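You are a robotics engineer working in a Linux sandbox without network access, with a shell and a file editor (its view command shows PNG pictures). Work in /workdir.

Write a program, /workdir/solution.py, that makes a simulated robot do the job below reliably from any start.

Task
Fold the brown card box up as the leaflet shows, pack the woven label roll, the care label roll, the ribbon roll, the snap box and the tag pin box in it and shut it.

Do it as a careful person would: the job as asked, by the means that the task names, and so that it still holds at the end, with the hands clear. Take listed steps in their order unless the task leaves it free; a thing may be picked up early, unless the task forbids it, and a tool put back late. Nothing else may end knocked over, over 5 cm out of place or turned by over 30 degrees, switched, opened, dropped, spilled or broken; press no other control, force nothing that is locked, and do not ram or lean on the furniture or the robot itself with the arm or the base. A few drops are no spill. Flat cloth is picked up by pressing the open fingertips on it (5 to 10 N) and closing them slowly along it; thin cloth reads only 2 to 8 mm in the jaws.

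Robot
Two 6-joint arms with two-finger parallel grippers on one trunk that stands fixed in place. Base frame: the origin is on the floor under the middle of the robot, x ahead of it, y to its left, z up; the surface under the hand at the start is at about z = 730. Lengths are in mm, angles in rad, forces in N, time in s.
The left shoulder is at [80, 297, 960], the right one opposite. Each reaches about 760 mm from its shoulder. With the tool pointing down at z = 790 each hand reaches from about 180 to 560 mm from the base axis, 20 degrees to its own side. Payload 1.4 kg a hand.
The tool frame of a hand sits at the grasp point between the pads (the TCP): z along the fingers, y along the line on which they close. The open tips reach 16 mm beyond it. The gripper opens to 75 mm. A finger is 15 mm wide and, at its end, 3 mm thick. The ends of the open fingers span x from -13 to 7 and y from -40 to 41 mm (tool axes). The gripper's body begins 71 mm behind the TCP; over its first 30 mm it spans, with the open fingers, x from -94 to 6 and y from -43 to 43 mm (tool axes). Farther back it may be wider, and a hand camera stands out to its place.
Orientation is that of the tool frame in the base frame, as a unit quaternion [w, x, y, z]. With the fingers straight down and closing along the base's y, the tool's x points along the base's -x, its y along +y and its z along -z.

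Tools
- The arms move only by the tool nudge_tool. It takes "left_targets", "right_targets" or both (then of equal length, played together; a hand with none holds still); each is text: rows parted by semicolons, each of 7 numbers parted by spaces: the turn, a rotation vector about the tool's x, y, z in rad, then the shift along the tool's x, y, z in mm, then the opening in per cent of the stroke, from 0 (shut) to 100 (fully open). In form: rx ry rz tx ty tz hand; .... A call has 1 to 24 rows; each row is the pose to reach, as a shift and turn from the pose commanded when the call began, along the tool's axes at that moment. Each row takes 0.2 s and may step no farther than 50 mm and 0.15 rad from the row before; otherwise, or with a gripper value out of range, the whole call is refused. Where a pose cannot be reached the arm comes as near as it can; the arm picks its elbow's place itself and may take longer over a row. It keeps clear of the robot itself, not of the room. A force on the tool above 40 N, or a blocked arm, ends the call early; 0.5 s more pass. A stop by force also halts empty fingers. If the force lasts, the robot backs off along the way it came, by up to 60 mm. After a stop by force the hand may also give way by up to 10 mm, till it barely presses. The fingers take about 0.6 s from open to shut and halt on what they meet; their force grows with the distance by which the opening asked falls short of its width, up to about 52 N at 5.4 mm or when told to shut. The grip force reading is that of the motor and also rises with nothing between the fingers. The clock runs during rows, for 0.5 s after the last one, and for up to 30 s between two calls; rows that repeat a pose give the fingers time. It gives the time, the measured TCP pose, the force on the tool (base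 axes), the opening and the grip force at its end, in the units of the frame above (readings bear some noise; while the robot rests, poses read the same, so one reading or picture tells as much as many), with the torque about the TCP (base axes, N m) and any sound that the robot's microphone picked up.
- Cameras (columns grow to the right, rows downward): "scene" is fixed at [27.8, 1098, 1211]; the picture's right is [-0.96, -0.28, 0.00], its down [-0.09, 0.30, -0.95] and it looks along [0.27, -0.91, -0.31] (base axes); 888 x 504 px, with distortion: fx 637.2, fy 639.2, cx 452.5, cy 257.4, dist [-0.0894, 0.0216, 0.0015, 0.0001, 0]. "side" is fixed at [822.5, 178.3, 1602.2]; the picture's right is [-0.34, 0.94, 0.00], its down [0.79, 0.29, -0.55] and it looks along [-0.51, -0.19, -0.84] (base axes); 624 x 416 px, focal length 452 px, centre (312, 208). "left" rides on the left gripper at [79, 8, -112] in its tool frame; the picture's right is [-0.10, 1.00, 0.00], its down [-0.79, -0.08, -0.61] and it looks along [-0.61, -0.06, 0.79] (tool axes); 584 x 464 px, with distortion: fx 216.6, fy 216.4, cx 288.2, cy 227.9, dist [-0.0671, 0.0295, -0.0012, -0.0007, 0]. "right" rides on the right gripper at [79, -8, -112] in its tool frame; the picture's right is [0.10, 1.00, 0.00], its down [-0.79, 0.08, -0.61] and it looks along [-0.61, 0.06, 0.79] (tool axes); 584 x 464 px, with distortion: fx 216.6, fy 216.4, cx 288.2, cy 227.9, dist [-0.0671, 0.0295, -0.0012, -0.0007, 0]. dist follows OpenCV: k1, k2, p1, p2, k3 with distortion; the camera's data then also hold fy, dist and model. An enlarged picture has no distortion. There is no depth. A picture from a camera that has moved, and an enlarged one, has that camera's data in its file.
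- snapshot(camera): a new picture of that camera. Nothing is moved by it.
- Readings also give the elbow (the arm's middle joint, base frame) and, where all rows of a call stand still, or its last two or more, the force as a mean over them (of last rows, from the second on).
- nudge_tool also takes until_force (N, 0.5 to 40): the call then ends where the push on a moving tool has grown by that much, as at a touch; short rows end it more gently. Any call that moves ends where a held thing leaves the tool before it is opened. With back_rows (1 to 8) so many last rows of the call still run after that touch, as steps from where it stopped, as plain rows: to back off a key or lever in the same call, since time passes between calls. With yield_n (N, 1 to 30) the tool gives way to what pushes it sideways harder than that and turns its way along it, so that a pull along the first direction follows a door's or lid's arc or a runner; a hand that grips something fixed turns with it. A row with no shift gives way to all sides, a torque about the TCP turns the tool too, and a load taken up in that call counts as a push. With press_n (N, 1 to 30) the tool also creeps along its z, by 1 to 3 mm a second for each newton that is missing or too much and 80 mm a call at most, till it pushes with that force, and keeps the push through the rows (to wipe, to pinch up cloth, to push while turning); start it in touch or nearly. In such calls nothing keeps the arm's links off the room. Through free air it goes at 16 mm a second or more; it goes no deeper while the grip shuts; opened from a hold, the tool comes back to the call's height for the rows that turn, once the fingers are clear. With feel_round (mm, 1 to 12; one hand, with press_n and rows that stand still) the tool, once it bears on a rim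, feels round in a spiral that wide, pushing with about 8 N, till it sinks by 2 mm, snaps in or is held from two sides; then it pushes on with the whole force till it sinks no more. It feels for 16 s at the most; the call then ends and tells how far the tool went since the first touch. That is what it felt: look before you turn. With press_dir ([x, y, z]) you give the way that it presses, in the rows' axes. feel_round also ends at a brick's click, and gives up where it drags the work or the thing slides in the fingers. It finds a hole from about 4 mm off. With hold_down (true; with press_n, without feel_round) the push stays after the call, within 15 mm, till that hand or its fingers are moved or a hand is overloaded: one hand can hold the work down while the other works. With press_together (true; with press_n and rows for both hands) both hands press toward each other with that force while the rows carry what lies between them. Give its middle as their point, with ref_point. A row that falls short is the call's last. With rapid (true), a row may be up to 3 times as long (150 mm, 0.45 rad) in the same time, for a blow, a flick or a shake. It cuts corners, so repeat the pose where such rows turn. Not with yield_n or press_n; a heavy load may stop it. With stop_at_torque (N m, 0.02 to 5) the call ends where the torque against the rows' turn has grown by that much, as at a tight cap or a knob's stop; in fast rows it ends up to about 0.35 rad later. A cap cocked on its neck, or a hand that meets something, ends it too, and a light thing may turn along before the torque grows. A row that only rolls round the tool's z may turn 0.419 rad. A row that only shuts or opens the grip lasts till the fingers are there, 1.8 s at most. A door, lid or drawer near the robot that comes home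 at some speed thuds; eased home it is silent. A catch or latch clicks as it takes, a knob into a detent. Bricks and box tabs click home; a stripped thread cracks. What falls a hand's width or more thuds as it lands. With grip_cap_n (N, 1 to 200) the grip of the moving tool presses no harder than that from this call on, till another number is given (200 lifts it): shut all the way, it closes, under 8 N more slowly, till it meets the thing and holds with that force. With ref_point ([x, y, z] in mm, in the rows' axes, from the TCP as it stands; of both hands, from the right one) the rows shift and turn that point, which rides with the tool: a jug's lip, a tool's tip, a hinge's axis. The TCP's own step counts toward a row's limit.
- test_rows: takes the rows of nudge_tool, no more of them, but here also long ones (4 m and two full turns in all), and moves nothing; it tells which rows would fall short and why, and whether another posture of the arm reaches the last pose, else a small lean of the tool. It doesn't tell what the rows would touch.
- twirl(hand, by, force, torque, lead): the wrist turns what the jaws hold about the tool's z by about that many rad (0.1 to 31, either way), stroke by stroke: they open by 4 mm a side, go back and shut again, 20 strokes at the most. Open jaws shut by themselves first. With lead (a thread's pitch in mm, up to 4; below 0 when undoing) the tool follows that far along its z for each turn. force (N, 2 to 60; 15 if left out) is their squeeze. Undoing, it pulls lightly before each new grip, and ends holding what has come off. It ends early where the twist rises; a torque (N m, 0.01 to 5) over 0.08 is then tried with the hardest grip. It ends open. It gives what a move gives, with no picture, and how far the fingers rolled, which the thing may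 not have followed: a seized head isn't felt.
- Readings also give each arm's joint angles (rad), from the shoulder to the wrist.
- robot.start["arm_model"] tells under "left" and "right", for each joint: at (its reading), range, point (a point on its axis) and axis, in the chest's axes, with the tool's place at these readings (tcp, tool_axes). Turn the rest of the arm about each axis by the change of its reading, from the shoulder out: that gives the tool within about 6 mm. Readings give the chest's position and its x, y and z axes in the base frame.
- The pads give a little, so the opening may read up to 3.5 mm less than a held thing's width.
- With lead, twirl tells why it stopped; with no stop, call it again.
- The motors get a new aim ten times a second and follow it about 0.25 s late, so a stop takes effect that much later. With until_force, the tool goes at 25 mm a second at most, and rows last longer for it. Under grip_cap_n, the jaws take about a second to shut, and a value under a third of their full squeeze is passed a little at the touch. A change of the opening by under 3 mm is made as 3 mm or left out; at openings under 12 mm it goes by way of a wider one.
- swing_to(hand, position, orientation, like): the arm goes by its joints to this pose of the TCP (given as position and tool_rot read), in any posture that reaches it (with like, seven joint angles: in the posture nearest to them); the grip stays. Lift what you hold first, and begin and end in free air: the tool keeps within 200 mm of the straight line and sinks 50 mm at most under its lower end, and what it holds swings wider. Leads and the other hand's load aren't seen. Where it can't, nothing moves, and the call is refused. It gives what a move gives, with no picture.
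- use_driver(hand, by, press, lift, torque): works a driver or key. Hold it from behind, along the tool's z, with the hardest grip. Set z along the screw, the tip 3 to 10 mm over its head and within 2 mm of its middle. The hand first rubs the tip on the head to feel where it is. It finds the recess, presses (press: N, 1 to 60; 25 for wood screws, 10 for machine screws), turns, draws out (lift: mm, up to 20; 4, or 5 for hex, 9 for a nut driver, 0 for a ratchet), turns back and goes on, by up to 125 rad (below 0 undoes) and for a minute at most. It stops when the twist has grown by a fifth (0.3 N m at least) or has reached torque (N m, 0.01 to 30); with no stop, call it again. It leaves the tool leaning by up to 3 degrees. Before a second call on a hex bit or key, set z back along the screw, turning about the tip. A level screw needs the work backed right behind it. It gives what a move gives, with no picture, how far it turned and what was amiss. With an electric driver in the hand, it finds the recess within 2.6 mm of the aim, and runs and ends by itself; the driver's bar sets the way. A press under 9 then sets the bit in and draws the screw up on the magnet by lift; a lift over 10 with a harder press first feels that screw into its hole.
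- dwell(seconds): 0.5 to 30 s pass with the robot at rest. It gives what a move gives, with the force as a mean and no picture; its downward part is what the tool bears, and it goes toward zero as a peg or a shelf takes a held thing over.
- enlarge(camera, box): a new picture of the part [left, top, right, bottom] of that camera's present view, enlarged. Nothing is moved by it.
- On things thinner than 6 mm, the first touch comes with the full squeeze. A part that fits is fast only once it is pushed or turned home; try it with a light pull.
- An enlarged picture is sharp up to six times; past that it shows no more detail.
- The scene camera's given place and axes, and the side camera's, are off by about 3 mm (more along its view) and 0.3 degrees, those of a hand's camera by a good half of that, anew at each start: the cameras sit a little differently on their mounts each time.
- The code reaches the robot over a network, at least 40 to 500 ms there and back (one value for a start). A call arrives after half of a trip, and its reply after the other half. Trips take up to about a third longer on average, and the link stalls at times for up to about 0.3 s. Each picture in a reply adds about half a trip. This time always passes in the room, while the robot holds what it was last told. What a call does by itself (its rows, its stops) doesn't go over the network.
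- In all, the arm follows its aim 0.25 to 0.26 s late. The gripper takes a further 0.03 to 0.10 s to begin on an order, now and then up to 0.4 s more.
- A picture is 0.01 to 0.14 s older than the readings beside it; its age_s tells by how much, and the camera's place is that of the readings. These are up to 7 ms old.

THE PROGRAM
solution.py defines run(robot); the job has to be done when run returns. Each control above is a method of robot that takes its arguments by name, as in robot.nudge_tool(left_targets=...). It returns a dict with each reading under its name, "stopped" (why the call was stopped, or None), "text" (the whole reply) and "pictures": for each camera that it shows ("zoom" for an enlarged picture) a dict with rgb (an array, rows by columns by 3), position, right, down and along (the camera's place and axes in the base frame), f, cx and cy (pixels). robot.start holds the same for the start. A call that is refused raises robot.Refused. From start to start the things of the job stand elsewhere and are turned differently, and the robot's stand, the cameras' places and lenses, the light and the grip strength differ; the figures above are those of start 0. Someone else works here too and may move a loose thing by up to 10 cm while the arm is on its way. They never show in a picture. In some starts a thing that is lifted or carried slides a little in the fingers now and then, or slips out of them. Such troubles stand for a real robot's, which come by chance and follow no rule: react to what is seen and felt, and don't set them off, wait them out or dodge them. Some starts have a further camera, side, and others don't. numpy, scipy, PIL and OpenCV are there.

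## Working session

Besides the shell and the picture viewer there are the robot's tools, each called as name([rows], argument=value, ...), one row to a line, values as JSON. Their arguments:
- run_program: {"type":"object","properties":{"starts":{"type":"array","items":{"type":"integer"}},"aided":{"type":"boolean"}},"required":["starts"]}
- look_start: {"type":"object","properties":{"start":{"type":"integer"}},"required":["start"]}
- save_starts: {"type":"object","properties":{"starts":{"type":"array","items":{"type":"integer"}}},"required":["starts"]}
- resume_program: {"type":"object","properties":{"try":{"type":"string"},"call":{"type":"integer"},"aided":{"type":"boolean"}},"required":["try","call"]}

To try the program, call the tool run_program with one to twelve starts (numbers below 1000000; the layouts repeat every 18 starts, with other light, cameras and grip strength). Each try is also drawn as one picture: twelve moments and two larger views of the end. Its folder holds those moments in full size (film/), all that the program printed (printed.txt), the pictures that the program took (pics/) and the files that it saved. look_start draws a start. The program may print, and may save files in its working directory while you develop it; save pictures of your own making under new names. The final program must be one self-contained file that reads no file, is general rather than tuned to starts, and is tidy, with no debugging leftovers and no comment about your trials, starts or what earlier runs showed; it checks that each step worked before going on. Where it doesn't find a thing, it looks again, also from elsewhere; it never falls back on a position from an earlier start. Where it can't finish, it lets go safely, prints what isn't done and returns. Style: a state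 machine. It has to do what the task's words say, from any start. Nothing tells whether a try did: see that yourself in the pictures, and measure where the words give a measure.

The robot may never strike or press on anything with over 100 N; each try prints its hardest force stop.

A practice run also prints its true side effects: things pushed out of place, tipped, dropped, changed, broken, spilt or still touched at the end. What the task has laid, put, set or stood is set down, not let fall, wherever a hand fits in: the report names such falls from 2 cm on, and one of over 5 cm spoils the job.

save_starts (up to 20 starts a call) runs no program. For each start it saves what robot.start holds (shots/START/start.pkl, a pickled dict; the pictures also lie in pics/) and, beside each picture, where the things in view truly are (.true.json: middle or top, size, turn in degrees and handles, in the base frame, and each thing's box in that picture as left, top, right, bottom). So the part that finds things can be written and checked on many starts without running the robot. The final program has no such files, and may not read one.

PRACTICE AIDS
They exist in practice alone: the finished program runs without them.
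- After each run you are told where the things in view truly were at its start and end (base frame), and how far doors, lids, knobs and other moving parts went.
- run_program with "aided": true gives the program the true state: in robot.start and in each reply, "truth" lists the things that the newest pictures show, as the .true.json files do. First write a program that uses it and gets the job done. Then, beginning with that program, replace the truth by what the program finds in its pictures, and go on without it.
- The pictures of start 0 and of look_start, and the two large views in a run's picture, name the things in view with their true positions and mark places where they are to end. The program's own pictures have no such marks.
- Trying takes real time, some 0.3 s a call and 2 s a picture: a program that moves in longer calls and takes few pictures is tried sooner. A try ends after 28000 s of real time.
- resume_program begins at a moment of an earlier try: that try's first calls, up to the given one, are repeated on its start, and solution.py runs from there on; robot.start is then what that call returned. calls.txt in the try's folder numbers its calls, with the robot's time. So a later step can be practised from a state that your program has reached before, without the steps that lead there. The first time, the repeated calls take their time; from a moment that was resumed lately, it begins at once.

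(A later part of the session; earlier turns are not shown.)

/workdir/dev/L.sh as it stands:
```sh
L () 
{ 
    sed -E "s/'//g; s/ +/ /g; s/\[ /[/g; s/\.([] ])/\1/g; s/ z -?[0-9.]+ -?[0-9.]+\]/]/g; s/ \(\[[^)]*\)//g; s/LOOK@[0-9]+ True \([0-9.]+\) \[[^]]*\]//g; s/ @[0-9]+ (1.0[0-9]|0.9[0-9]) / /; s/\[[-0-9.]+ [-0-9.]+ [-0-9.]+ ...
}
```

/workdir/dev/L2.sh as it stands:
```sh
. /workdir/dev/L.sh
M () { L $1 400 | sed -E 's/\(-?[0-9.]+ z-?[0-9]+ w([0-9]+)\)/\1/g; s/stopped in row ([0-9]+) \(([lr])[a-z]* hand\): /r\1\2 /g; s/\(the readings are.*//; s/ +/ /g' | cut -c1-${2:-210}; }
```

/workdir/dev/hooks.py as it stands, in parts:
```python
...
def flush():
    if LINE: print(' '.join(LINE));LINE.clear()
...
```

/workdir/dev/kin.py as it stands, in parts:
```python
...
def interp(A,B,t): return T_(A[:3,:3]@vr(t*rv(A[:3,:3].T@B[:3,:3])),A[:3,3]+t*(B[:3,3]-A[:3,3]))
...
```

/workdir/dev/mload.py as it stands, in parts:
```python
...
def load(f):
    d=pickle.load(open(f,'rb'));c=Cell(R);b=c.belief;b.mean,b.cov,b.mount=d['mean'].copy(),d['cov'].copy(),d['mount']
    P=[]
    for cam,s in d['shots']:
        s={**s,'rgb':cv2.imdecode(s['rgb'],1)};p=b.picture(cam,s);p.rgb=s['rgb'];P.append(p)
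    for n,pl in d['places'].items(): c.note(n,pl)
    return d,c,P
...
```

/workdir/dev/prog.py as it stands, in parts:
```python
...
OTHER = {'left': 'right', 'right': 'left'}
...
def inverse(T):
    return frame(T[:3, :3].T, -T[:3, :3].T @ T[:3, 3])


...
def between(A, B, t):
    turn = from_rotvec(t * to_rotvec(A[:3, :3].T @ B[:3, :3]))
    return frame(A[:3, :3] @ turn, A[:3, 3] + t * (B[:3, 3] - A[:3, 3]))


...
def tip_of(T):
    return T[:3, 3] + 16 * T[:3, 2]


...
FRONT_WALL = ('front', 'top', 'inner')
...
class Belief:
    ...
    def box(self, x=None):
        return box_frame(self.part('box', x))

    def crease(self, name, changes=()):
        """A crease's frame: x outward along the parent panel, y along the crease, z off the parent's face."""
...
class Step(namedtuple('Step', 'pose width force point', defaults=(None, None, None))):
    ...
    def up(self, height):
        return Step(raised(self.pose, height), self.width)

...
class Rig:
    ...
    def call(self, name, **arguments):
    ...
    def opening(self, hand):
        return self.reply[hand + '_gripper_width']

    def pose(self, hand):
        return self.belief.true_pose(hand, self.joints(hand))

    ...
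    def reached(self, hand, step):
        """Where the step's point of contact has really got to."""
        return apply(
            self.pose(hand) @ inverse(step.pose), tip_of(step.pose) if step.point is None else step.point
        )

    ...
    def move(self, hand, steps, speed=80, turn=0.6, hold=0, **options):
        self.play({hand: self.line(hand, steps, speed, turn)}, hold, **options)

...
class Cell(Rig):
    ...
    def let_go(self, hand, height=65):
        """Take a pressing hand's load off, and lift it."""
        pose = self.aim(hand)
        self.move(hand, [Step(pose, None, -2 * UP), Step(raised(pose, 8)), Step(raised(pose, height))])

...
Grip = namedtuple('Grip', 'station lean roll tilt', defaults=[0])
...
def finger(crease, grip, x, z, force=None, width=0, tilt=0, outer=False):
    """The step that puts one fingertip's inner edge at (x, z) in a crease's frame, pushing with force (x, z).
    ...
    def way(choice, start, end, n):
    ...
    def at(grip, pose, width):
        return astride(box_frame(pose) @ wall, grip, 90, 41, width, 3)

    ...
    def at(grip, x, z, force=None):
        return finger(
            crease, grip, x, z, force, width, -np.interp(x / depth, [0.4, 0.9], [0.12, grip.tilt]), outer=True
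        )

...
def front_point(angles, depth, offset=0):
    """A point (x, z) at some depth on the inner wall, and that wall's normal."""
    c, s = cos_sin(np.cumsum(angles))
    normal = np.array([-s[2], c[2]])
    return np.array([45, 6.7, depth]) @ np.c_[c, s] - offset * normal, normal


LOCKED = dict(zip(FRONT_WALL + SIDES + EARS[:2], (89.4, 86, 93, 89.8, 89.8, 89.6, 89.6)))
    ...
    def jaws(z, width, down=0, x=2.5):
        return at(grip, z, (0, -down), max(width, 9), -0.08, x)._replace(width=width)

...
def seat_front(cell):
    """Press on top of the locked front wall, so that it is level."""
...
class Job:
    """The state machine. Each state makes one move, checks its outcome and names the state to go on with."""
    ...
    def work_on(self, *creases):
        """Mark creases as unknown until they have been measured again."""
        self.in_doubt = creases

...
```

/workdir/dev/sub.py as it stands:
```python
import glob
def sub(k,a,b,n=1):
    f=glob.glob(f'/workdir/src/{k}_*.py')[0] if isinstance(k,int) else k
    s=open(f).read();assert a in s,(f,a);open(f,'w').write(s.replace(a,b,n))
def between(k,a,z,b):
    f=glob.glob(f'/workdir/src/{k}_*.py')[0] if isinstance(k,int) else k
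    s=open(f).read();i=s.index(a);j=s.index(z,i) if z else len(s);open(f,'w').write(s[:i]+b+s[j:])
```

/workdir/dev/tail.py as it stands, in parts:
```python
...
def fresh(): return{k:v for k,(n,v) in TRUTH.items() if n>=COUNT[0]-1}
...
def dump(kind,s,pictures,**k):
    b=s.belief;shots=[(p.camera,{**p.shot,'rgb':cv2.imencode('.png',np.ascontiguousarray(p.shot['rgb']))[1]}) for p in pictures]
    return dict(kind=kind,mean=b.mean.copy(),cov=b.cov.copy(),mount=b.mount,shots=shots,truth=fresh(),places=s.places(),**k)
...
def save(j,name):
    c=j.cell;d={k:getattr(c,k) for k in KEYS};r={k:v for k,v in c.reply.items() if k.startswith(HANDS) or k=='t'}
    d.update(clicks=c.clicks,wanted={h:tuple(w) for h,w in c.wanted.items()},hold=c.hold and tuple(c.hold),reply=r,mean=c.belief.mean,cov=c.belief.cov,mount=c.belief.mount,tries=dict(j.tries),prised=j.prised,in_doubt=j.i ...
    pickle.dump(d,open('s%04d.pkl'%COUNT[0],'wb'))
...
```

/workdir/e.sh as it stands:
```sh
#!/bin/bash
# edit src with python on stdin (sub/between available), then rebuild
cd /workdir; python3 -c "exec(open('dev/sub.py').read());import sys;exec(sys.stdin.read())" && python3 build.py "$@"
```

resume_program(try="088_start8", call=315, aided=true)

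```text
start 8: the program ran to its end; ended at 689 s after 53 calls; force stops 0; side effects: none; picture: runs/094_start8/film.png
truly, at the start (base frame, mm): brown card box middle [393.0, 201.0, 731.0], turned 152.0 degrees; woven label roll middle [548.0, -100.0, 739.0], turned -9.0 degrees; brown card box inside top [392.0, 200.0, 733.0], turned 152.0 degrees; care label roll middle [549.0, 33.0, 740.0], turned 64.0 degrees; ribbon roll middle [640.0, 119.0, 738.0], turned -74.0 degrees; snap box middle [622.0, 363.0, 740.0], turned -149.0 degrees; tag pin box middle [557.0, 140.0, 740.0], turned 65.0 degrees; brown card box right front ear middle [330.0, 337.0, 731.0], turned to -0.0 degrees (shut 90.0, open 0.0); brown card box front wall middle [434.0, 280.0, 731.0], turned to -0.0 degrees (shut 90.0, open 0.0); brown card box wall top middle [446.0, 303.0, 731.0], turned to -0.0 degrees (shut 90.0, open 0.0); brown card box inner wall middle [458.0, 326.0, 731.0], turned to 0.0 degrees (shut 90.0, open 0.0); brown card box right side middle [287.0, 256.0, 731.0], turned to 0.0 degrees (shut 90.0, open 0.0); brown card box lid flap middle [276.0, -23.0, 731.0], turned to 0.0 degrees (shut 90.0, open 0.0); small square tray middle [320.0, 510.0, 741.0], turned -90.0 degrees; brown card box right back ear middle [246.0, 177.0, 731.0], turned to 0.0 degrees (shut 90.0, open 0.0); brown card box left front ear middle [541.0, 227.0, 731.0], turned to -0.0 degrees (shut 90.0, open 0.0)
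truly, at the end (base frame, mm): brown card box middle [371.0, 24.0, 731.0], turned -173.0 degrees; woven label roll middle [544.0, -283.0, 739.0], turned -9.0 degrees; brown card box inside top [371.0, 22.0, 733.0], turned -173.0 degrees; care label roll middle [576.0, -200.0, 740.0], turned 34.0 degrees; ribbon roll middle [640.0, 119.0, 738.0], turned -74.0 degrees; snap box middle [622.0, 363.0, 740.0], turned -149.0 degrees; tag pin box middle [608.0, 275.0, 740.0], turned 90.0 degrees; brown card box wall top middle [360.0, 116.0, 771.0], turned to 53.4 degrees (shut 90.0, open 0.0); brown card box right back ear middle [308.0, -44.0, 754.0], turned to 96.7 degrees (shut 90.0, open 0.0); brown card box inner wall middle [363.0, 94.0, 778.0], turned to 64.1 degrees (shut 90.0, open 0.0); brown card box left back ear middle [451.0, -30.0, 755.0], turned to 89.4 degrees (shut 90.0, open 0.0); brown card box back wall middle [382.0, -65.0, 732.0], turned to 0.3 degrees (shut 90.0, open 0.0); brown card box front wall middle [361.0, 104.0, 750.0], turned to 52.6 degrees (shut 90.0, open 0.0); brown card box right side middle [275.0, 12.0, 754.0], turned to 90.3 degrees (shut 90.0, open 0.0); brown card box left front ear middle [432.0, 96.0, 756.0], turned to 87.5 degrees (shut 90.0, open 0.0); brown card box lid middle [392.0, -148.0, 732.0], turned to -0.4 degrees (shut 90.0, open 0.0)
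truly, parts that move: brown card box right front ear turns from 90 (shut) to 0 (open) degrees: -0 at the start, -0 to 98.5 on the way, 89.6 at the end; brown card box front wall turns from 90 (shut) to 0 (open) degrees: -0 at the start, -0 to 90.9 on the way, 52.6 at the end; brown card box wall top turns from 90 (shut) to 0 (open) degrees: -0 at the start, -0 to 98.8 on the way, 53.4 at the end; brown card box inner wall turns from 90 (shut) to 0 (open) degrees: 0 at the start, 0 to 111.4 on the way, 64.1 at the end; brown card box right side turns from 90 (shut) to 0 (open) degrees: 0 at the start, 0 to 91.7 on the way, 90.3 at the end; brown card box lid flap turns from 90 (shut) to 0 (open) degrees: 0 at the start, 0 to 0 on the way, 0 at the end; brown card box right back ear turns from 90 (shut) to 0 (open) degrees: 0 at the start, 0 to 96.8 on the way, 96.7 at the end; brown card box left front ear turns from 90 (shut) to 0 (open) degrees: -0 at the start, -0 to 96.8 on the way, 87.5 at the end
```

```bash
cd /workdir && cut -c1-150 runs/094_start8/printed.txt | head -40
```

```text
[315]
> roll_front L s25 (0,0,1,0) R s25 ([374 -19 749 z 0.2 0.2],3.3) gap33 STOP@324 stopped in row 3 (left hand): the held t
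   330 front=91 top=70 inner=110 | l -3,-64,18 want 0,-65,20 w9 g56 F0,0,-12 m-3,1,10
   332 front=91 top=70 inner=110 | l -2,-65,16 want 0,-65,13 w9 g56 F0,0,-22 m-0,-0,26
STOP@334 stopped in row 5 (left hand): the held t
   335 front=91 top=69 inner=111 | l -2,-64,20 want 0,-65,16 w9 g56 F0,0,0 m-1,-0,-0
   337 front=88 top=70 inner=92 | l -4,-62,22 want 0,-64,20 w19 g2 F0,0,0 m0,-0,-1
   339 front=90 top=69 inner=111 | l -3,-65,24 want 0,-65,22 w9 g37 F0,0,0 m-0,0,-3
   341 front=91 top=69 inner=111 | l -3,-64,22 want 0,-65,24 w9 g37 F0,0,-12 m1,-0,4
   343 front=90 top=69 inner=111 | l -3,-65,20 want 0,-65,17 w9 g37 F0,0,-22 m-1,1,24
   345 front=90 top=69 inner=111 | l -3,-65,23 want 0,-65,20 w9 g37 F0,0,0 m-2,1,0
   347 front=88 top=70 inner=90 | l -4,-62,23 want 0,-64,20 w19 g1 F0,0,0 m2,-1,4
   349 front=90 top=69 inner=111 | l -3,-65,25 want 0,-65,23 w9 g38 F0,0,0 m1,-0,-1
   351 front=91 top=69 inner=108 | l -4,-64,24 want 0,-64,25 w11 g12 F0,0,-12 m1,-1,6
   353 front=91 top=69 inner=108 | l -4,-65,17 want 0,-64,19 w11 g14 F0,0,-22 m1,-0,20
   355 front=91 top=69 inner=108 | l -4,-65,17 want 0,-64,17 w11 g12 F0,0,0 m-1,-1,5
   357 front=88 top=71 inner=94 | l -4,-63,19 want 0,-64,20 w19 g1 F0,0,0 m1,-0,-2
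   359 front=53 top=53 inner=64 | l -4,-65,81 want 0,-64,81 w19 g0 F0,0,0 m0,-0,-2
   361 front=53 top=53 inner=64 | r -0,39,65 want 0,38,66 w0 g0 F0,0,0 m-1,-0,-1
  @368  0.97 373,19,187  lfe=92/88 front=49/53 top=57/53 inner=60/64
[368]
stopped at 368
                                                                                                                                                      
```

```bash
cd /workdir && ./e.sh dev resume=/workdir/runs/088_start8/s0315.pkl trace=front,top,inner low=110 calls=330 from=330 <<'EOF'
between(6,"    def jaws(z,width,down=0,x=2.5)","    for name,angle in LOCKED.items():","""    def jaws(z,width,down=0,x=2.5,tilt=0): return at(grip,z,(0,-down),max(width,9),tilt,x)._replace(width=width)
    def height(): return np.clip(tip_of(cell.pose(hand))[2]-crease[2,3],8,25)
    for width in(32,26,21,16,11,4):
        step=jaws(np.interp(width,[17,38],[14,25]),width,down,tilt=-0.08)
        cell.move(hand,[step],30,hold=2,grip_cap_n=45);down=np.clip(down+0.2*(cell.reached(hand,step)-step.point)[2],0,9)
    for squeeze in(12,15,9):
        if cell.clicks: break
        cell.move(hand,[jaws(height(),4)],hold=1);cell.move(hand,[jaws(height(),19,x=7)]*2+[jaws(15,19,x=7)],hold=1)
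        cell.move(hand,[jaws(15,4)]*4+[jaws(17,4,-4)],hold=2,grip_cap_n=squeeze)
        cell.move(hand,[jaws(15,4,12),jaws(12,4,22)],hold=3)
    cell.move(hand,[jaws(height(),4)],hold=1);cell.move(hand,[jaws(height(),21,x=8)]*3+[jaws(80,21,x=8)]);cell.let_go(OTHER[hand])
""")
EOF
```

```text
3349 lines; long: [1066, 1194, 2235, 2653, 2945]
```

resume_program(try="088_start8", call=315, aided=true)

```text
start 8: the program ran to its end; ended at 690 s after 50 calls; force stops 0; side effects: none; picture: runs/095_start8/film.png
truly, at the start (base frame, mm): brown card box middle [393.0, 201.0, 731.0], turned 152.0 degrees; woven label roll middle [548.0, -100.0, 739.0], turned -9.0 degrees; brown card box inside top [392.0, 200.0, 733.0], turned 152.0 degrees; care label roll middle [549.0, 33.0, 740.0], turned 64.0 degrees; ribbon roll middle [640.0, 119.0, 738.0], turned -74.0 degrees; snap box middle [622.0, 363.0, 740.0], turned -149.0 degrees; tag pin box middle [557.0, 140.0, 740.0], turned 65.0 degrees; brown card box right front ear middle [330.0, 337.0, 731.0], turned to -0.0 degrees (shut 90.0, open 0.0); brown card box front wall middle [434.0, 280.0, 731.0], turned to -0.0 degrees (shut 90.0, open 0.0); brown card box wall top middle [446.0, 303.0, 731.0], turned to -0.0 degrees (shut 90.0, open 0.0); brown card box inner wall middle [458.0, 326.0, 731.0], turned to 0.0 degrees (shut 90.0, open 0.0); brown card box right side middle [287.0, 256.0, 731.0], turned to 0.0 degrees (shut 90.0, open 0.0); brown card box lid flap middle [276.0, -23.0, 731.0], turned to 0.0 degrees (shut 90.0, open 0.0); small square tray middle [320.0, 510.0, 741.0], turned -90.0 degrees; brown card box right back ear middle [246.0, 177.0, 731.0], turned to 0.0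 degrees (shut 90.0, open 0.0); brown card box left front ear middle [541.0, 227.0, 731.0], turned to -0.0 degrees (shut 90.0, open 0.0)
truly, at the end (base frame, mm): brown card box middle [371.0, 24.0, 731.0], turned -173.0 degrees; woven label roll middle [544.0, -283.0, 739.0], turned -9.0 degrees; brown card box inside top [371.0, 23.0, 733.0], turned -173.0 degrees; care label roll middle [576.0, -200.0, 740.0], turned 34.0 degrees; ribbon roll middle [640.0, 119.0, 738.0], turned -74.0 degrees; snap box middle [622.0, 363.0, 740.0], turned -149.0 degrees; tag pin box middle [608.0, 275.0, 740.0], turned 90.0 degrees; brown card box wall top middle [359.0, 116.0, 771.0], turned to 55.4 degrees (shut 90.0, open 0.0); brown card box right back ear middle [308.0, -44.0, 754.0], turned to 96.7 degrees (shut 90.0, open 0.0); brown card box inner wall middle [362.0, 94.0, 778.0], turned to 59.8 degrees (shut 90.0, open 0.0); brown card box left back ear middle [451.0, -30.0, 756.0], turned to 89.3 degrees (shut 90.0, open 0.0); brown card box back wall middle [382.0, -64.0, 732.0], turned to 0.4 degrees (shut 90.0, open 0.0); brown card box front wall middle [361.0, 104.0, 749.0], turned to 52.4 degrees (shut 90.0, open 0.0); brown card box right side middle [275.0, 12.0, 754.0], turned to 90.3 degrees (shut 90.0, open 0.0); brown card box left front ear middle [432.0, 97.0, 756.0], turned to 87.5 degrees (shut 90.0, open 0.0); brown card box lid middle [392.0, -148.0, 732.0], turned to -0.6 degrees (shut 90.0, open 0.0)
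truly, parts that move: brown card box right front ear turns from 90 (shut) to 0 (open) degrees: -0 at the start, -0 to 98.9 on the way, 89.5 at the end; brown card box front wall turns from 90 (shut) to 0 (open) degrees: -0 at the start, -0 to 90.9 on the way, 52.4 at the end; brown card box wall top turns from 90 (shut) to 0 (open) degrees: -0 at the start, -0 to 98.8 on the way, 55.4 at the end; brown card box inner wall turns from 90 (shut) to 0 (open) degrees: 0 at the start, 0 to 111.7 on the way, 59.8 at the end; brown card box right side turns from 90 (shut) to 0 (open) degrees: 0 at the start, 0 to 91.7 on the way, 90.3 at the end; brown card box lid flap turns from 90 (shut) to 0 (open) degrees: 0 at the start, 0 to 0 on the way, 0 at the end; brown card box right back ear turns from 90 (shut) to 0 (open) degrees: 0 at the start, 0 to 96.8 on the way, 96.7 at the end; brown card box left front ear turns from 90 (shut) to 0 (open) degrees: -0 at the start, -0 to 97.2 on the way, 87.5 at the end
```

```bash
cd /workdir && cut -c1-150 runs/095_start8/printed.txt | head -40
```

```text
[315]
> roll_front L s25 (0,0,1,0) R s25 ([374 -19 749 z 0.2 0.2],3.3) gap33 STOP@324 stopped in row 3 (left hand): the held t
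   330 front=90 top=68 inner=112 | l -4,-64,19 want 0,-65,18 w9 g31 F0,0,0 m-5,3,-0
   332 front=88 top=73 inner=89 | l -3,-60,17 want 0,-64,15 w19 g2 F0,0,0 m-0,0,4
   334 front=89 top=75 inner=94 | l -2,-62,17 want 0,-65,17 w14 g12 F0,0,4 m-2,2,-4
   336 front=89 top=75 inner=95 | l -3,-63,12 want 0,-65,12 w15 g13 F0,0,-22 m1,-0,22
   338 front=89 top=75 inner=96 | l -3,-62,13 want 0,-65,12 w14 g12 F0,0,0 m2,-2,5
   340 front=88 top=75 inner=88 | l -3,-61,15 want 0,-64,15 w19 g1 F0,0,0 m1,1,-3
   342 front=89 top=73 inner=98 | l -2,-63,16 want 0,-65,17 w14 g10 F0,0,4 m-1,-0,-2
   344 front=89 top=72 inner=100 | l -2,-63,11 want 0,-65,12 w13 g13 F0,0,-22 m-0,0,22
   346 front=89 top=72 inner=101 | l -2,-62,13 want 0,-65,11 w13 g13 F0,0,0 m1,-1,6
   348 front=89 top=72 inner=101 | l 1,-65,15 want 0,-64,15 w19 g0 F0,0,0 m1,-0,-2
   350 front=89 top=75 inner=94 | l 0,-63,17 want 0,-65,17 w15 g6 F0,0,4 m-1,1,-3
   352 front=89 top=75 inner=95 | l -0,-63,7 want 0,-65,12 w16 g12 F0,0,-22 m1,0,21
   354 front=89 top=75 inner=96 | l -0,-62,8 want 0,-65,8 w15 g12 F0,0,0 m1,-2,6
   356 front=52 top=55 inner=60 | l -3,-62,81 want 0,-64,80 w21 g0 F0,0,0 m-1,-0,-3
   358 front=52 top=55 inner=60 | r -1,38,63 want 0,38,66 w0 g0 F0,0,0 m-2,1,-2
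  @365  0.96 372,20,187  lfe=92/88 front=49/52 top=60/55 inner=55/60
[365]
stopped at 365
                                                                                                                                                      
```

```bash
cd /workdir && awk '/^def roll_front/,/^def lift_back/' runs/079_start8/solution.py | tail -42; for r in runs/07[2-9]_* runs/08[0-9]_* runs/09[0-2]_*; do c=$(grep -c "roll_front" $r/printed.txt); [ $c -gt 0 ] && echo "$r rolls=$c clicks=$(grep -c 'click' $r/printed.txt)"; done
```

```text
    hand, grip, hold_down = plan_front(cell, key_steps, (20, 38), 3)
    hold_down = cell.approach(hand, at(grip, outside, low), hold_down, 45)
    crease = belief.crease('front')
    cell.descend(hand, [at(grip, outside, low)], hold_down, 3 * crease[:3, 0])
    start, end = np.array([front, top, inner]), np.array([91, bent, inner + 6])
    cell.move(
        hand, [on(grip, start + t * (end - start), 4.8 * min(1, 0.3 + t)) for t in np.linspace(0, 1, 9)], 60
    )
    cell.move(hand, [on(grip, (91, angle, inner + 8), 8) for angle in np.linspace(bent, 90, 7)], 40)
    cell.move(hand, [on(grip, (91, 92, max(30, inner)), 8, 42)], 30, hold=1, grip_cap_n=25)
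    cell.clicks = 0
    for width in (32, 26, 22, 18, 15, 12, 9, 6):
        cell.move(
            hand,
            [at(grip, 2.5 - width, np.interp(width, [9, 18, 32], [14, 17, 24]), (0, -7), width, -0.08)],
            30,
            hold=2,
        )
    for push, squeeze in ((15, 15), (15, 11), (18, 9), (20, 8)):
        if cell.clicks < 2:
            cell.move(
                hand, [at(grip, -7, 14, (0, -push), 9, -0.08)._replace(width=6)], hold=3, grip_cap_n=squeeze
            )
    cell.move(hand, [at(grip, -7, 14, None, 9, -0.08)._replace(width=6)], hold=1)
    cell.move(hand, [at(grip, -18, 14, None, 30)] * 4 + [at(grip, -18, 75, None, 30)])
    latched = cell.clicks > 0
    if latched:
        seat = pressing(at(grip, -3.3, 47, None, 0).pose, 20)
        cell.move(hand, [seat.up(28)], hold=2)
        cell.move(hand, [seat.up(2), seat.slack()], 60, hold=1)
        cell.move(hand, [seat._replace(force=seat.force * part) for part in (0.25, 0.5, 0.75, 1)], hold=3)
        cell.let_go(hand)
        for name, angle in zip(FRONT_WALL + SIDES + EARS[:2], (89.4, 86, 93, 89.8, 89.8, 89.6, 89.6)):
            belief.expect(name, angle, 0.7)
    else:
        for name, angle in zip(FRONT_WALL, (52, 48, 15)):
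            belief.expect(name, angle, 8)
    cell.let_go(OTHER[hand])
    return latched


def lift_back(cell):
runs/072_start0 rolls=3 clicks=1
runs/072_start11 rolls=2 clicks=1
runs/072_start7 rolls=2 clicks=1
runs/078_start15 rolls=2 clicks=1
runs/079_start1 rolls=4 clicks=0
runs/079_start2 rolls=4 clicks=1
runs/079_start5 rolls=3 clicks=1
runs/079_start6 rolls=3 clicks=1
runs/079_start8 rolls=4 clicks=1
runs/085_start8 rolls=1 clicks=0
runs/086_start8 rolls=3 clicks=0
runs/087_start8 rolls=2 clicks=0
runs/088_start8 rolls=2 clicks=0
runs/089_start8 rolls=2 clicks=0
runs/090_start8 rolls=1 clicks=0
runs/092_start8 rolls=2 clicks=1
```

```bash
cd /workdir && for r in 089 090 091; do echo == $r; cut -c1-130 runs/${r}_start8/printed.txt | grep -E "front=|heard" | sed -E 's/rs=[0-9]+ //; s/ls=[0-9]+ //; s/rfe=[0-9]+ //; s/lfe=[0-9]+ //' | awk -F'inner=' '{split($2,a," "); if (a[1]+0>70 || /heard/) print}' | head -14; done
```

```text
== 089
== 090
   340 front=91 top=81 inner=82 | l -18,-61,21 want -15,-64,14 w16 F0,0,-9 m-2,1,11
   342 front=91 top=73 inner=96 | l -18,-62,21 want -15,-65,14 w14 F0,0,-9 m0,-1,12
   344 front=90 top=69 inner=111 | l -18,-64,21 want -15,-67,14 w9 F0,0,-9 m-2,1,11
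   346 front=90 top=70 inner=110 | l -16,-64,20 want -15,-65,14 w9 F0,0,-15 m2,-2,17
   348 front=90 top=70 inner=110 | l -16,-64,20 want -15,-65,14 w9 F0,0,-15 m1,-3,17
   350 front=90 top=70 inner=110 | l -16,-64,20 want -15,-65,14 w9 F0,0,-18 m3,-3,20
   352 front=90 top=70 inner=110 | l -16,-64,20 want -15,-65,14 w9 F0,0,-20 m2,-3,22
   354 front=90 top=71 inner=110 | l -17,-64,23 want -15,-65,20 w9 F0,0,0 m1,-2,-2
   356 front=90 top=70 inner=108 | l -18,-64,74 want -15,-64,75 w30 F0,0,0 m-0,0,-1
   358 front=90 top=70 inner=108 | r -2,38,66 want 0,38,66 w0 F0,0,0 m1,1,-2
  @365  0.91 374,21,187  front=89/90 top=53/70 inner=100/108
   366 front=90 top=70 inner=108 | l 3,-61,91 want 0,-63,92 w1 F0,0,0 m-1,-0,2
   368 front=90 top=70 inner=108 | l 3,-61,91 want 0,-63,92 w1 F0,0,0 m1,0,2
   371 front=90 top=70 inner=108 | l 3,-61,54 want 0,-63,54 w1 F0,0,0 m0,-0,1
== 091
@375 heard: click, click
```

```bash
cd /workdir && cat dev/x_lock.py; cat runs/095_start8/calls.txt | sed -n '322,332p' | cut -c1-160
```

```text
def lock(j):
    cell=j.cell;belief=cell.belief;crease=belief.crease('front')
    def at(grip,z,force=None,width=52,tilt=0,x=2.5): return finger(crease,grip,x-width/np.hypot(1,tilt),z,force,width,-tilt)
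    hand,grip,hold_down=plan_front(cell,lambda g:[at(g,26,None,40,x=12),at(g,14,(0,-18),10)],(20,38),3)
    hold_down=cell.approach(hand,at(grip,26,None,40,x=12),hold_down,45);crease=belief.crease('front')
    cell.descend(hand,[at(grip,30,None,24,x=9)],hold_down,3*crease[:3,0])
    def show(tag):
        cell.call('snapshot',camera='side');t=fresh();Bi=inverse(belief.box());flush()
        print(tag,*['%.1f'%t.get(k,-1) for k in FRONT_WALL],'sum %.1f'%sum(t.get(k,0) for k in FRONT_WALL),apply(Bi,tip_of(cell.pose(hand))).round(1),'w%.1f g%.1f'%(cell.opening(hand),cell.reply[hand+'_grip_force']),(Bi[:3,:3]@cell.reply[hand+'_contact_force']).round(),cell.clicks)
        if cell.clicks>1: raise Stop
    def go(z,push,cap,w=4,tilt=0,fx=0):
        cell.move(hand,[at(grip,z,(fx,-push),9,tilt)._replace(width=w)],hold=4,grip_cap_n=cap);show(f'z{z} F{push} cap{cap} w{w} fx{fx}')
    show('open')
    go(30,0,12);go(25,12,12);go(20,22,12);go(20,22,9);go(20,22,7);go(20,22,5)
    go(20,0,5,20);go(16,0,45);go(14,22,45);go(14,22,20);go(14,22,10);go(14,22,6);go(14,22,4)
    go(20,0,5,20);go(30,0,6);go(20,22,6);go(20,22,10);go(20,22,14)
    raise Stop
Job.lock=lock
322 628.9 s nudge_tool
323 630.4 s nudge_tool
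324 632.8 s nudge_tool
325 634.1 s nudge_tool
326 636.1 s nudge_tool
327 637.6 s nudge_tool
328 639.1 s nudge_tool
329 640.7 s nudge_tool
330 642.2 s nudge_tool
331 642.5 s snapshot
332 644.4 s nudge_tool
```

```bash
cd /workdir && cat > dev/x_lock2.py <<'EOF'
def variants(cell,hand,grip,crease):
    belief=cell.belief
    def jaws(z,width,down=0,x=2.5,tilt=0,fx=0,moment=0):
        s=finger(crease,grip,x-max(width,9)/np.hypot(1,tilt),z,(fx,-down),max(width,9),tilt)._replace(width=width)
        return s
    def height(): return np.clip(tip_of(cell.pose(hand))[2]-crease[2,3],8,25)
    def show(tag):
        cell.call('snapshot',camera=hand);t=fresh();Bi=inverse(belief.box());flush();A=[t.get(k,np.nan) for k in FRONT_WALL]
        P=Bi@cell.pose(hand)
        print(tag,*['%.1f'%a for a in A],'sum %.1f'%sum(A),'tab',front_point(A,47)[0].round(1),'tip',tip_of(P)[1:].round(1),'tilt %.0f'%np.degrees(-P[1,2]),'w%.1f g%.1f'%(cell.opening(hand),cell.reply[hand+'_grip_force']),(Bi[:3,:3]@cell.reply[hand+'_contact_force']).round()[1:],cell.clicks)
        if cell.clicks>1: raise Stop
    exec(open('/workdir/dev/v.py').read(),{**globals(),**locals()})
    raise Stop
def lock_tabs(cell,hand,grip,crease):
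    save(JOB[0],'lock');pickle.dump((hand,tuple(grip),crease),open('/workdir/dev/lock.pkl','wb'));flush();print('saved',COUNT[0])
    variants(cell,hand,grip,crease)
def lock(j):
    hand,grip,crease=pickle.load(open('/workdir/dev/lock.pkl','rb'));variants(j.cell,hand,Grip(*grip),crease)
Job.lock=lock
JOB=[];_ji=Job.__init__
def ji(s,r): _ji(s,r);JOB.append(s)
Job.__init__=ji
EOF
cat > dev/v.py <<'EOF'
show('pinched');z=height()
cell.move(hand,[jaws(z,4,12,tilt=0.08)],hold=2);show('down12')
for tilt in(0.2,0.3,0.4,0.5):
    cell.move(hand,[jaws(z,4,15,tilt=tilt)],hold=2);show(f'tilt{tilt}')
cell.move(hand,[jaws(z,4,22,tilt=0.5)],hold=2);show('22')
cell.move(hand,[jaws(z,4,22,tilt=0)],hold=2);show('back')
cell.move(hand,[jaws(z,0,22,tilt=0)],hold=4,grip_cap_n=14);show('cap14')
cell.move(hand,[jaws(z,4,22,tilt=0)],hold=4,grip_cap_n=8);show('cap8')
EOF
./e.sh dev resume=/workdir/runs/088_start8/s0315.pkl extra=x_lock2.py <<'EOF'
between(6,"    def jaws(z,width,down=0,x=2.5,tilt=0)","    for name,angle in LOCKED.items():","""    for width in(32,26,21,16,11,4):
        step=at(grip,np.interp(width,[17,38],[14,25]),(0,-down),max(width,9),-0.08)._replace(width=width)
        cell.move(hand,[step],30,hold=2,grip_cap_n=45);down=np.clip(down+0.2*(cell.reached(hand,step)-step.point)[2],0,9)
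    lock_tabs(cell,hand,grip,crease);cell.let_go(OTHER[hand])
""")
EOF
```

```text
3336 lines; long: [1066, 1194, 2235, 2640, 2932]
```

resume_program(try="088_start8", call=315, aided=true)

```text
start 8: the program ran to its end; ended at 648 s after 21 calls; force stops 0; side effects: trims box is still touched; trims box front is still touched; trims box inner is still touched; picture: runs/096_start8/film.png
truly, at the start (base frame, mm): brown card box middle [393.0, 201.0, 731.0], turned 152.0 degrees; woven label roll middle [548.0, -100.0, 739.0], turned -9.0 degrees; brown card box inside top [392.0, 200.0, 733.0], turned 152.0 degrees; care label roll middle [549.0, 33.0, 740.0], turned 64.0 degrees; ribbon roll middle [640.0, 119.0, 738.0], turned -74.0 degrees; snap box middle [622.0, 363.0, 740.0], turned -149.0 degrees; tag pin box middle [557.0, 140.0, 740.0], turned 65.0 degrees; brown card box right front ear middle [330.0, 337.0, 731.0], turned to -0.0 degrees (shut 90.0, open 0.0); brown card box front wall middle [434.0, 280.0, 731.0], turned to -0.0 degrees (shut 90.0, open 0.0); brown card box wall top middle [446.0, 303.0, 731.0], turned to -0.0 degrees (shut 90.0, open 0.0); brown card box inner wall middle [458.0, 326.0, 731.0], turned to 0.0 degrees (shut 90.0, open 0.0); brown card box right side middle [287.0, 256.0, 731.0], turned to 0.0 degrees (shut 90.0, open 0.0); brown card box lid flap middle [276.0, -23.0, 731.0], turned to 0.0 degrees (shut 90.0, open 0.0); small square tray middle [320.0, 510.0, 741.0], turned -90.0 degrees; brown card box right back ear middle [246.0, 177.0, 731.0], turned to 0.0 degrees (shut 90.0, open 0.0); brown card box left front ear middle [541.0, 227.0, 731.0], turned to -0.0 degrees (shut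 90.0, open 0.0)
truly, at the end (base frame, mm): brown card box middle [371.0, 23.0, 731.0], turned -173.0 degrees; woven label roll middle [544.0, -283.0, 739.0], turned -9.0 degrees; brown card box inside top [371.0, 21.0, 733.0], turned -173.0 degrees; care label roll middle [576.0, -200.0, 740.0], turned 34.0 degrees; ribbon roll middle [640.0, 119.0, 738.0], turned -74.0 degrees; snap box middle [622.0, 363.0, 740.0], turned -149.0 degrees; tag pin box middle [608.0, 275.0, 740.0], turned 90.0 degrees; brown card box inner wall middle [364.0, 82.0, 755.0], turned to 100.2 degrees (shut 90.0, open 0.0); brown card box front wall middle [363.0, 89.0, 754.0], turned to 90.6 degrees (shut 90.0, open 0.0); brown card box wall top middle [363.0, 85.0, 777.0], turned to 80.2 degrees (shut 90.0, open 0.0); brown card box back wall middle [382.0, -65.0, 731.0], turned to 0.3 degrees (shut 90.0, open 0.0); brown card box left front ear middle [430.0, 94.0, 753.0], turned to 90.0 degrees (shut 90.0, open 0.0); brown card box right back ear middle [308.0, -45.0, 753.0], turned to 96.8 degrees (shut 90.0, open 0.0); brown card box right front ear middle [296.0, 77.0, 753.0], turned to 90.0 degrees (shut 90.0, open 0.0); brown card box left back ear middle [449.0, -31.0, 753.0], turned to 89.4 degrees (shut 90.0, open 0.0); brown card box right side middle [276.0, 11.0, 754.0], turned to 91.7 degrees (shut 90.0, open 0.0)
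truly, parts that move: brown card box right front ear turns from 90 (shut) to 0 (open) degrees: -0 at the start, -0 to 98.8 on the way, 90 at the end; brown card box front wall turns from 90 (shut) to 0 (open) degrees: -0 at the start, -0 to 90.9 on the way, 90.6 at the end; brown card box wall top turns from 90 (shut) to 0 (open) degrees: -0 at the start, -0 to 98.9 on the way, 80.2 at the end; brown card box inner wall turns from 90 (shut) to 0 (open) degrees: 0 at the start, 0 to 111.6 on the way, 100.2 at the end; brown card box right side turns from 90 (shut) to 0 (open) degrees: 0 at the start, 0 to 91.7 on the way, 91.7 at the end; brown card box lid flap turns from 90 (shut) to 0 (open) degrees: 0 at the start, 0 to 0 on the way, 0 at the end; brown card box right back ear turns from 90 (shut) to 0 (open) degrees: 0 at the start, 0 to 96.8 on the way, 96.8 at the end; brown card box left front ear turns from 90 (shut) to 0 (open) degrees: -0 at the start, -0 to 96.6 on the way, 90 at the end
```

```bash
cd /workdir && cut -c1-150 runs/096_start8/printed.txt | head -40
```

```text
[315]
> roll_front L s25 (0,0,1,0) R s25 ([374 -19 749 z 0.2 0.2],3.3) gap33 STOP@324 stopped in row 3 (left hand): the held t
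saved 329
pinched 90.5 68.4 111.6 sum 270.5 tab [-6.2  0.4] tip [-64.2  16.4] tilt 4 w9.2 g34.2 [2. 8.] 0
down12 90.5 68.4 111.6 sum 270.5 tab [-6.2  0.4] tip [-64.5  16.2] tilt 4 w9.2 g34.1 [ 0. 10.] 0
tilt0.2 90.6 78.1 102.3 sum 271.0 tab [-6.2 -0.7] tip [-64.2  15. ] tilt 9 w11.5 g47.3 [-7. 15.] 0
@335 heard: click, click
tilt0.3 90.6 80.2 100.3 sum 271.1 tab [-6.2 -0.9] tip [-64.6  14.5] tilt 14 w13.9 g56.0 [-10.  15.] 2
stopped at 336
                                                                                                                                                      
```

```bash
cd /workdir
./e.sh dev resume=/workdir/runs/088_start8/s0315.pkl until=cover <<'EOF'
between(6,"    for width in(32,26,21,16,11,4):","    for name,angle in LOCKED.items():","""    for width in(32,26,21,16,11,3):
        step=pinch(grip,np.interp(width,[17,38],[14,25]),width,down)
        cell.move(hand,[step],30,hold=2,grip_cap_n=55);down=np.clip(down+0.2*(cell.reached(hand,step)-step.point)[2],0,9)
    z=np.clip(tip_of(cell.pose(hand))[2]-crease[2,3],8,25)
    for lean in(0.2,0.3,0.38):
        if cell.clicks<2: cell.move(hand,[pinch(grip,z,3,15,lean)],hold=2)
    cell.move(hand,[pinch(grip,z,3)],hold=1)
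    cell.move(hand,[at(grip,z,None,21,x=8)]*3+[at(grip,80,None,21,x=8)]);cell.let_go(OTHER[hand])
""")
sub(6,"""    def on_inner(grip,angles,force):""","""    def pinch(grip,z,width,down=0,lean=0.08): return at(grip,z,(0,-down),max(width,9),-lean)._replace(width=width)
    def on_inner(grip,angles,force):""")
sub(6,"return[way[0],way[-1],at(grip,14,(0,-18),10),way[0].up(45)]","return[way[0],way[-1],pinch(grip,16,12,15,0.3),way[0].up(45)]")
sub(6,'''"""Raise the front wall, roll the inner wall down behind it with one finger, and pinch the two together."""''','''"""Raise the front wall, roll the inner wall down behind it with one finger, and pinch the two together.

    Leaning the pinch inwards then drives the inner finger down, and with it the tabs into their slots.
    """''')
EOF
cat dev/scan.py | head -40
```

```text
3345 lines; long: [1066, 1194, 2649, 2941]
"""python3 dev/scan.py yaw part: planner slack for each op over box poses"""
import sys;A=sys.argv[1:];sys.argv=sys.argv[:1];__name__='x';exec(open('/workdir/dev/dry.py').read())
class Done(Exception): pass
def stop(*a,**k): raise Done
Cell.travel=stop;flush=lambda:LINE.clear()
CH=[];_o=_opt
def _opt(o): CH.append(o.choice);_o(o)
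def ops(near,far):
    a={}
    def st(**k): a.update({x.replace('_',' '):v for x,v in k.items()})
    for s in(near,far):
        yield s[0]+'Sp',dict(a),lambda c:prise(c,s+' side');a[s+' side']=8
        yield s[0]+'Sb',dict(a),lambda c:bend(c,s+' side',170);a[s+' side']=87
    for e in EARS:
        yield ''.join(w[0] for w in e.split()),dict(a),lambda c:fold_ear(c,e,140 if'front'in e else 160);a[e]=80 if'front'in e else 94
    for s in(near,far): yield s[0]+'Set',dict(a),lambda c:set_panel(c,s+' side',95,90)
    yield'lift',dict(a),lambda c:lift_front(c,True);st(front=45,top=5)
    yield'roll',dict(a),roll_front;st(front=89,top=86,inner=93)
    for s in(near,far):
        yield s[0]+'Wp',dict(a),lambda c:prise(c,s+' wing');a[s+' wing']=8
        yield s[0]+'Wb',dict(a),lambda c:bend(c,s+' wing',170);a[s+' wing']=94
    yield'Fp',dict(a),lambda c:prise(c,'flap');st(flap=8)
    yield'Fb',dict(a),lambda c:bend(c,'flap',125);st(flap=65)
    yield'lb',dict(a),lift_back;st(back=27)
    yield'rb',dict(a),lambda c:Lid(c).take_up(False);st(back=46)
    yield'shut',dict(a),lambda c:Lid(c).take_up(True)
poses=eval(A[0]);only=A[1].split(',') if len(A)>1 else None;head=True
for x,y,yaw in poses:
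    j=fresh(4);c=j.cell;c.near_edge=200;c.far_bound=700;c.left_bound=260;c.right_bound=-430;row=[];names=[]
    for n,a,f in ops(*(('right','left') if np.cos(np.radians(yaw))<0 else('left','right'))):
        if only and n not in only: continue
        c.belief.expect('box',[x,y,np.radians(yaw)],1);c.belief.expect('creases',[a.get(k,0) for k in CREASES],1);SLACKS.clear();CH.clear();lean=0
        try: f(c)
        except Done: v=min(SLACKS);lean=abs(getattr(CH[0],'lean',0))/.15
        except Trouble: v=-99
        row.append('%4.0f%s'%(v,' .,,;;;!'[int(round(2*lean))]));names.append('%4s '%n)
    if head: print(' '*12,*names);head=False
    print('%4d%4d%4d'%(x,y,yaw),*row,flush=True)
```

resume_program(try="088_start8", call=315, aided=true)

```text
start 8: the program ran to its end; ended at 723 s after 58 calls; force stops 0; side effects: none; picture: runs/097_start8/film.png
truly, at the start (base frame, mm): brown card box middle [393.0, 201.0, 731.0], turned 152.0 degrees; woven label roll middle [548.0, -100.0, 739.0], turned -9.0 degrees; brown card box inside top [392.0, 200.0, 733.0], turned 152.0 degrees; care label roll middle [549.0, 33.0, 740.0], turned 64.0 degrees; ribbon roll middle [640.0, 119.0, 738.0], turned -74.0 degrees; snap box middle [622.0, 363.0, 740.0], turned -149.0 degrees; tag pin box middle [557.0, 140.0, 740.0], turned 65.0 degrees; brown card box right front ear middle [330.0, 337.0, 731.0], turned to -0.0 degrees (shut 90.0, open 0.0); brown card box front wall middle [434.0, 280.0, 731.0], turned to -0.0 degrees (shut 90.0, open 0.0); brown card box wall top middle [446.0, 303.0, 731.0], turned to -0.0 degrees (shut 90.0, open 0.0); brown card box inner wall middle [458.0, 326.0, 731.0], turned to 0.0 degrees (shut 90.0, open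 0.0); brown card box right side middle [287.0, 256.0, 731.0], turned to 0.0 degrees (shut 90.0, open 0.0); brown card box lid flap middle [276.0, -23.0, 731.0], turned to 0.0 degrees (shut 90.0, open 0.0); small square tray middle [320.0, 510.0, 741.0], turned -90.0 degrees; brown card box right back ear middle [246.0, 177.0, 731.0], turned to 0.0 degrees (shut 90.0, open 0.0); brown card box left front ear middle [541.0, 227.0, 731.0], turned to -0.0 degrees (shut 90.0, open 0.0)
truly, at the end (base frame, mm): brown card box middle [372.0, 26.0, 731.0], turned -173.0 degrees; woven label roll middle [544.0, -283.0, 739.0], turned -9.0 degrees; brown card box inside top [373.0, 24.0, 733.0], turned -173.0 degrees; care label roll middle [576.0, -200.0, 740.0], turned 34.0 degrees; ribbon roll middle [640.0, 119.0, 738.0], turned -74.0 degrees; snap box middle [622.0, 363.0, 740.0], turned -149.0 degrees; tag pin box middle [608.0, 275.0, 740.0], turned 90.0 degrees; brown card box wall top middle [365.0, 89.0, 777.0], turned to 86.1 degrees (shut 90.0, open 0.0); brown card box right back ear middle [309.0, -43.0, 754.0], turned to 96.7 degrees (shut 90.0, open 0.0); brown card box back wall middle [383.0, -63.0, 732.0], turned to 0.4 degrees (shut 90.0, open 0.0); brown card box left back ear middle [451.0, -28.0, 754.0], turned to 89.3 degrees (shut 90.0, open 0.0); brown card box front wall middle [364.0, 92.0, 754.0], turned to 89.4 degrees (shut 90.0, open 0.0); brown card box inner wall middle [365.0, 85.0, 755.0], turned to 93.0 degrees (shut 90.0, open 0.0); brown card box left front ear middle [433.0, 97.0, 755.0], turned to 89.6 degrees (shut 90.0, open 0.0); brown card box right side middle [277.0, 14.0, 754.0], turned to 90.2 degrees (shut 90.0, open 0.0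); brown card box lid middle [394.0, -146.0, 732.0], turned to -0.5 degrees (shut 90.0, open 0.0)
truly, parts that move: brown card box right front ear turns from 90 (shut) to 0 (open) degrees: -0 at the start, -0 to 98.8 on the way, 89.6 at the end; brown card box front wall turns from 90 (shut) to 0 (open) degrees: -0 at the start, -0 to 90.9 on the way, 89.4 at the end; brown card box wall top turns from 90 (shut) to 0 (open) degrees: -0 at the start, -0 to 99.1 on the way, 86.1 at the end; brown card box inner wall turns from 90 (shut) to 0 (open) degrees: 0 at the start, 0 to 114.5 on the way, 93 at the end; brown card box right side turns from 90 (shut) to 0 (open) degrees: 0 at the start, 0 to 91.7 on the way, 90.2 at the end; brown card box lid flap turns from 90 (shut) to 0 (open) degrees: 0 at the start, 0 to 0 on the way, 0 at the end; brown card box right back ear turns from 90 (shut) to 0 (open) degrees: 0 at the start, 0 to 96.8 on the way, 96.7 at the end; brown card box left front ear turns from 90 (shut) to 0 (open) degrees: -0 at the start, -0 to 96.9 on the way, 89.6 at the end
```

```bash
cd /workdir && . dev/L2.sh; M runs/097_start8
```

```text
[315]> roll_front L s25 (0,0,1,0) R s16 gap27 @330 heard: click, click
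> seat_front L s25 (0,0,1,0) LOOK@336 True (0.629,0.544,0.632) @343 0.86 373,19,187 rfe=90 front=47/52 top=86/56 inner=93/62
[343]> roll_front L s25 (0,0,1,0) R s15 gap29 STOP@354 r3l the held t @358 heard: click, click
> seat_front L s25 (0,0.15,1,0) 374,25,187 ls=90 front=88/89 top=86/86 inner=93/93
[373]stopped at 373
```

```bash
cd /workdir && ./e.sh dev resume=/workdir/runs/088_start8/s0315.pkl until=cover trace=front,top,inner from=327 low=80 <<'EOF'
between(6,"    for lean in(0.2,0.3,0.38):","    for name,angle in LOCKED.items():","""    for lean in(0.2,0.3,0.38):
        cell.move(hand,[pinch(grip,z,3,15,lean)],hold=2)
        if cell.clicks>1: break
    opened=pinch(grip,z,9,0,lean)._replace(width=30);cell.move(hand,[pinch(grip,z,3,4,lean)],hold=1)
    cell.move(hand,[opened]*3+[at(grip,z+5,None,26,x=10),at(grip,80,None,26,x=10)]);cell.let_go(OTHER[hand])
""")
sub(8,"if cell.clicks: self.work_on('front');seat_front(cell)","if cell.clicks: seat_front(cell)")
EOF
```

```text
3346 lines; long: [1066, 1194, 2651, 2943]
```

resume_program(try="088_start8", call=315, aided=true)

```text
start 8: the program ran to its end; ended at 671 s after 35 calls; force stops 0; side effects: none; picture: runs/098_start8/film.png
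truly, at the start (base frame, mm): brown card box middle [393.0, 201.0, 731.0], turned 152.0 degrees; woven label roll middle [548.0, -100.0, 739.0], turned -9.0 degrees; brown card box inside top [392.0, 200.0, 733.0], turned 152.0 degrees; care label roll middle [549.0, 33.0, 740.0], turned 64.0 degrees; ribbon roll middle [640.0, 119.0, 738.0], turned -74.0 degrees; snap box middle [622.0, 363.0, 740.0], turned -149.0 degrees; tag pin box middle [557.0, 140.0, 740.0], turned 65.0 degrees; brown card box right front ear middle [330.0, 337.0, 731.0], turned to -0.0 degrees (shut 90.0, open 0.0); brown card box front wall middle [434.0, 280.0, 731.0], turned to -0.0 degrees (shut 90.0, open 0.0); brown card box wall top middle [446.0, 303.0, 731.0], turned to -0.0 degrees (shut 90.0, open 0.0); brown card box inner wall middle [458.0, 326.0, 731.0], turned to 0.0 degrees (shut 90.0, open 0.0); brown card box right side middle [287.0, 256.0, 731.0], turned to 0.0 degrees (shut 90.0, open 0.0); brown card box lid flap middle [276.0, -23.0, 731.0], turned to 0.0 degrees (shut 90.0, open 0.0); small square tray middle [320.0, 510.0, 741.0], turned -90.0 degrees; brown card box right back ear middle [246.0, 177.0, 731.0], turned to 0.0 degrees (shut 90.0, open 0.0); brown card box left front ear middle [541.0, 227.0, 731.0], turned to -0.0 degrees (shut 90.0, open 0.0)
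truly, at the end (base frame, mm): brown card box middle [371.0, 23.0, 732.0], turned -173.0 degrees; woven label roll middle [544.0, -283.0, 739.0], turned -9.0 degrees; brown card box inside top [371.0, 21.0, 733.0], turned -173.0 degrees; care label roll middle [576.0, -200.0, 740.0], turned 34.0 degrees; ribbon roll middle [640.0, 119.0, 738.0], turned -74.0 degrees; snap box middle [622.0, 363.0, 740.0], turned -149.0 degrees; tag pin box middle [608.0, 275.0, 740.0], turned 90.0 degrees; brown card box right back ear middle [309.0, -45.0, 753.0], turned to 96.8 degrees (shut 90.0, open 0.0); brown card box left back ear middle [449.0, -31.0, 753.0], turned to 89.4 degrees (shut 90.0, open 0.0); brown card box back wall middle [382.0, -65.0, 732.0], turned to -0.1 degrees (shut 90.0, open 0.0); brown card box wall top middle [363.0, 86.0, 777.0], turned to 80.7 degrees (shut 90.0, open 0.0); brown card box right side middle [276.0, 11.0, 754.0], turned to 91.7 degrees (shut 90.0, open 0.0); brown card box front wall middle [363.0, 90.0, 754.0], turned to 89.4 degrees (shut 90.0, open 0.0); brown card box inner wall middle [364.0, 82.0, 756.0], turned to 98.2 degrees (shut 90.0, open 0.0); brown card box left front ear middle [430.0, 94.0, 753.0], turned to 89.6 degrees (shut 90.0, open 0.0); brown card box lid middle [393.0, -149.0, 732.0], turned to -0.1 degrees (shut 90.0, open 0.0)
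truly, parts that move: brown card box right front ear turns from 90 (shut) to 0 (open) degrees: -0 at the start, -0 to 98.4 on the way, 89.6 at the end; brown card box front wall turns from 90 (shut) to 0 (open) degrees: -0 at the start, -0 to 90.9 on the way, 89.4 at the end; brown card box wall top turns from 90 (shut) to 0 (open) degrees: -0 at the start, -0 to 99.2 on the way, 80.7 at the end; brown card box inner wall turns from 90 (shut) to 0 (open) degrees: 0 at the start, 0 to 111.7 on the way, 98.2 at the end; brown card box right side turns from 90 (shut) to 0 (open) degrees: 0 at the start, 0 to 91.7 on the way, 91.7 at the end; brown card box lid flap turns from 90 (shut) to 0 (open) degrees: 0 at the start, 0 to 0 on the way, 0 at the end; brown card box right back ear turns from 90 (shut) to 0 (open) degrees: 0 at the start, 0 to 96.8 on the way, 96.8 at the end; brown card box left front ear turns from 90 (shut) to 0 (open) degrees: -0 at the start, -0 to 96.4 on the way, 89.6 at the end
```

```bash
cd /workdir && cut -c1-150 runs/098_start8/printed.txt | head -30
```

```text
[315]
> roll_front L s25 (0,0,1,0) R s16 ([374 -24 747 z 0.2 0.5],7.3) gap27
   327 front=91 top=74 inner=94 | l -3,-62,19 want 0,-64,14 w15 g27 F0,0,-9 m0,0,10
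   329 front=90 top=68 inner=112 | l -3,-64,20 want 0,-65,14 w9 g40 F0,0,-9 m-1,2,11
   331 front=91 top=78 inner=102 | l -2,-64,19 want 0,-65,21 w11 g52 F0,0,-15 m4,-7,15
@333 heard: click, click
   333 front=91 top=81 inner=99 | l -1,-65,18 want 0,-65,21 w13 g56 F0,0,-15 m5,-10,14
   335 front=91 top=81 inner=100 | l -1,-65,20 want 0,-65,21 w13 g56 F0,0,-4 m2,-8,6
> seat_front L s25 (0,0,1,0)
   342 front=89 top=81 inner=98 | l -1,-66,50 want 0,-63,52 w0 g39 F0,0,0 m0,1,2
   344 front=90 top=81 inner=98 | l -1,-66,43 want 0,-63,47 w0 g40 F0,0,-20 m0,1,20
  @350  0.96 373,22,187  ls=90 rfe=90 front=88/89 top=80/81 inner=70/98
[350]
stopped at 350
                                                                                                                                                      
```

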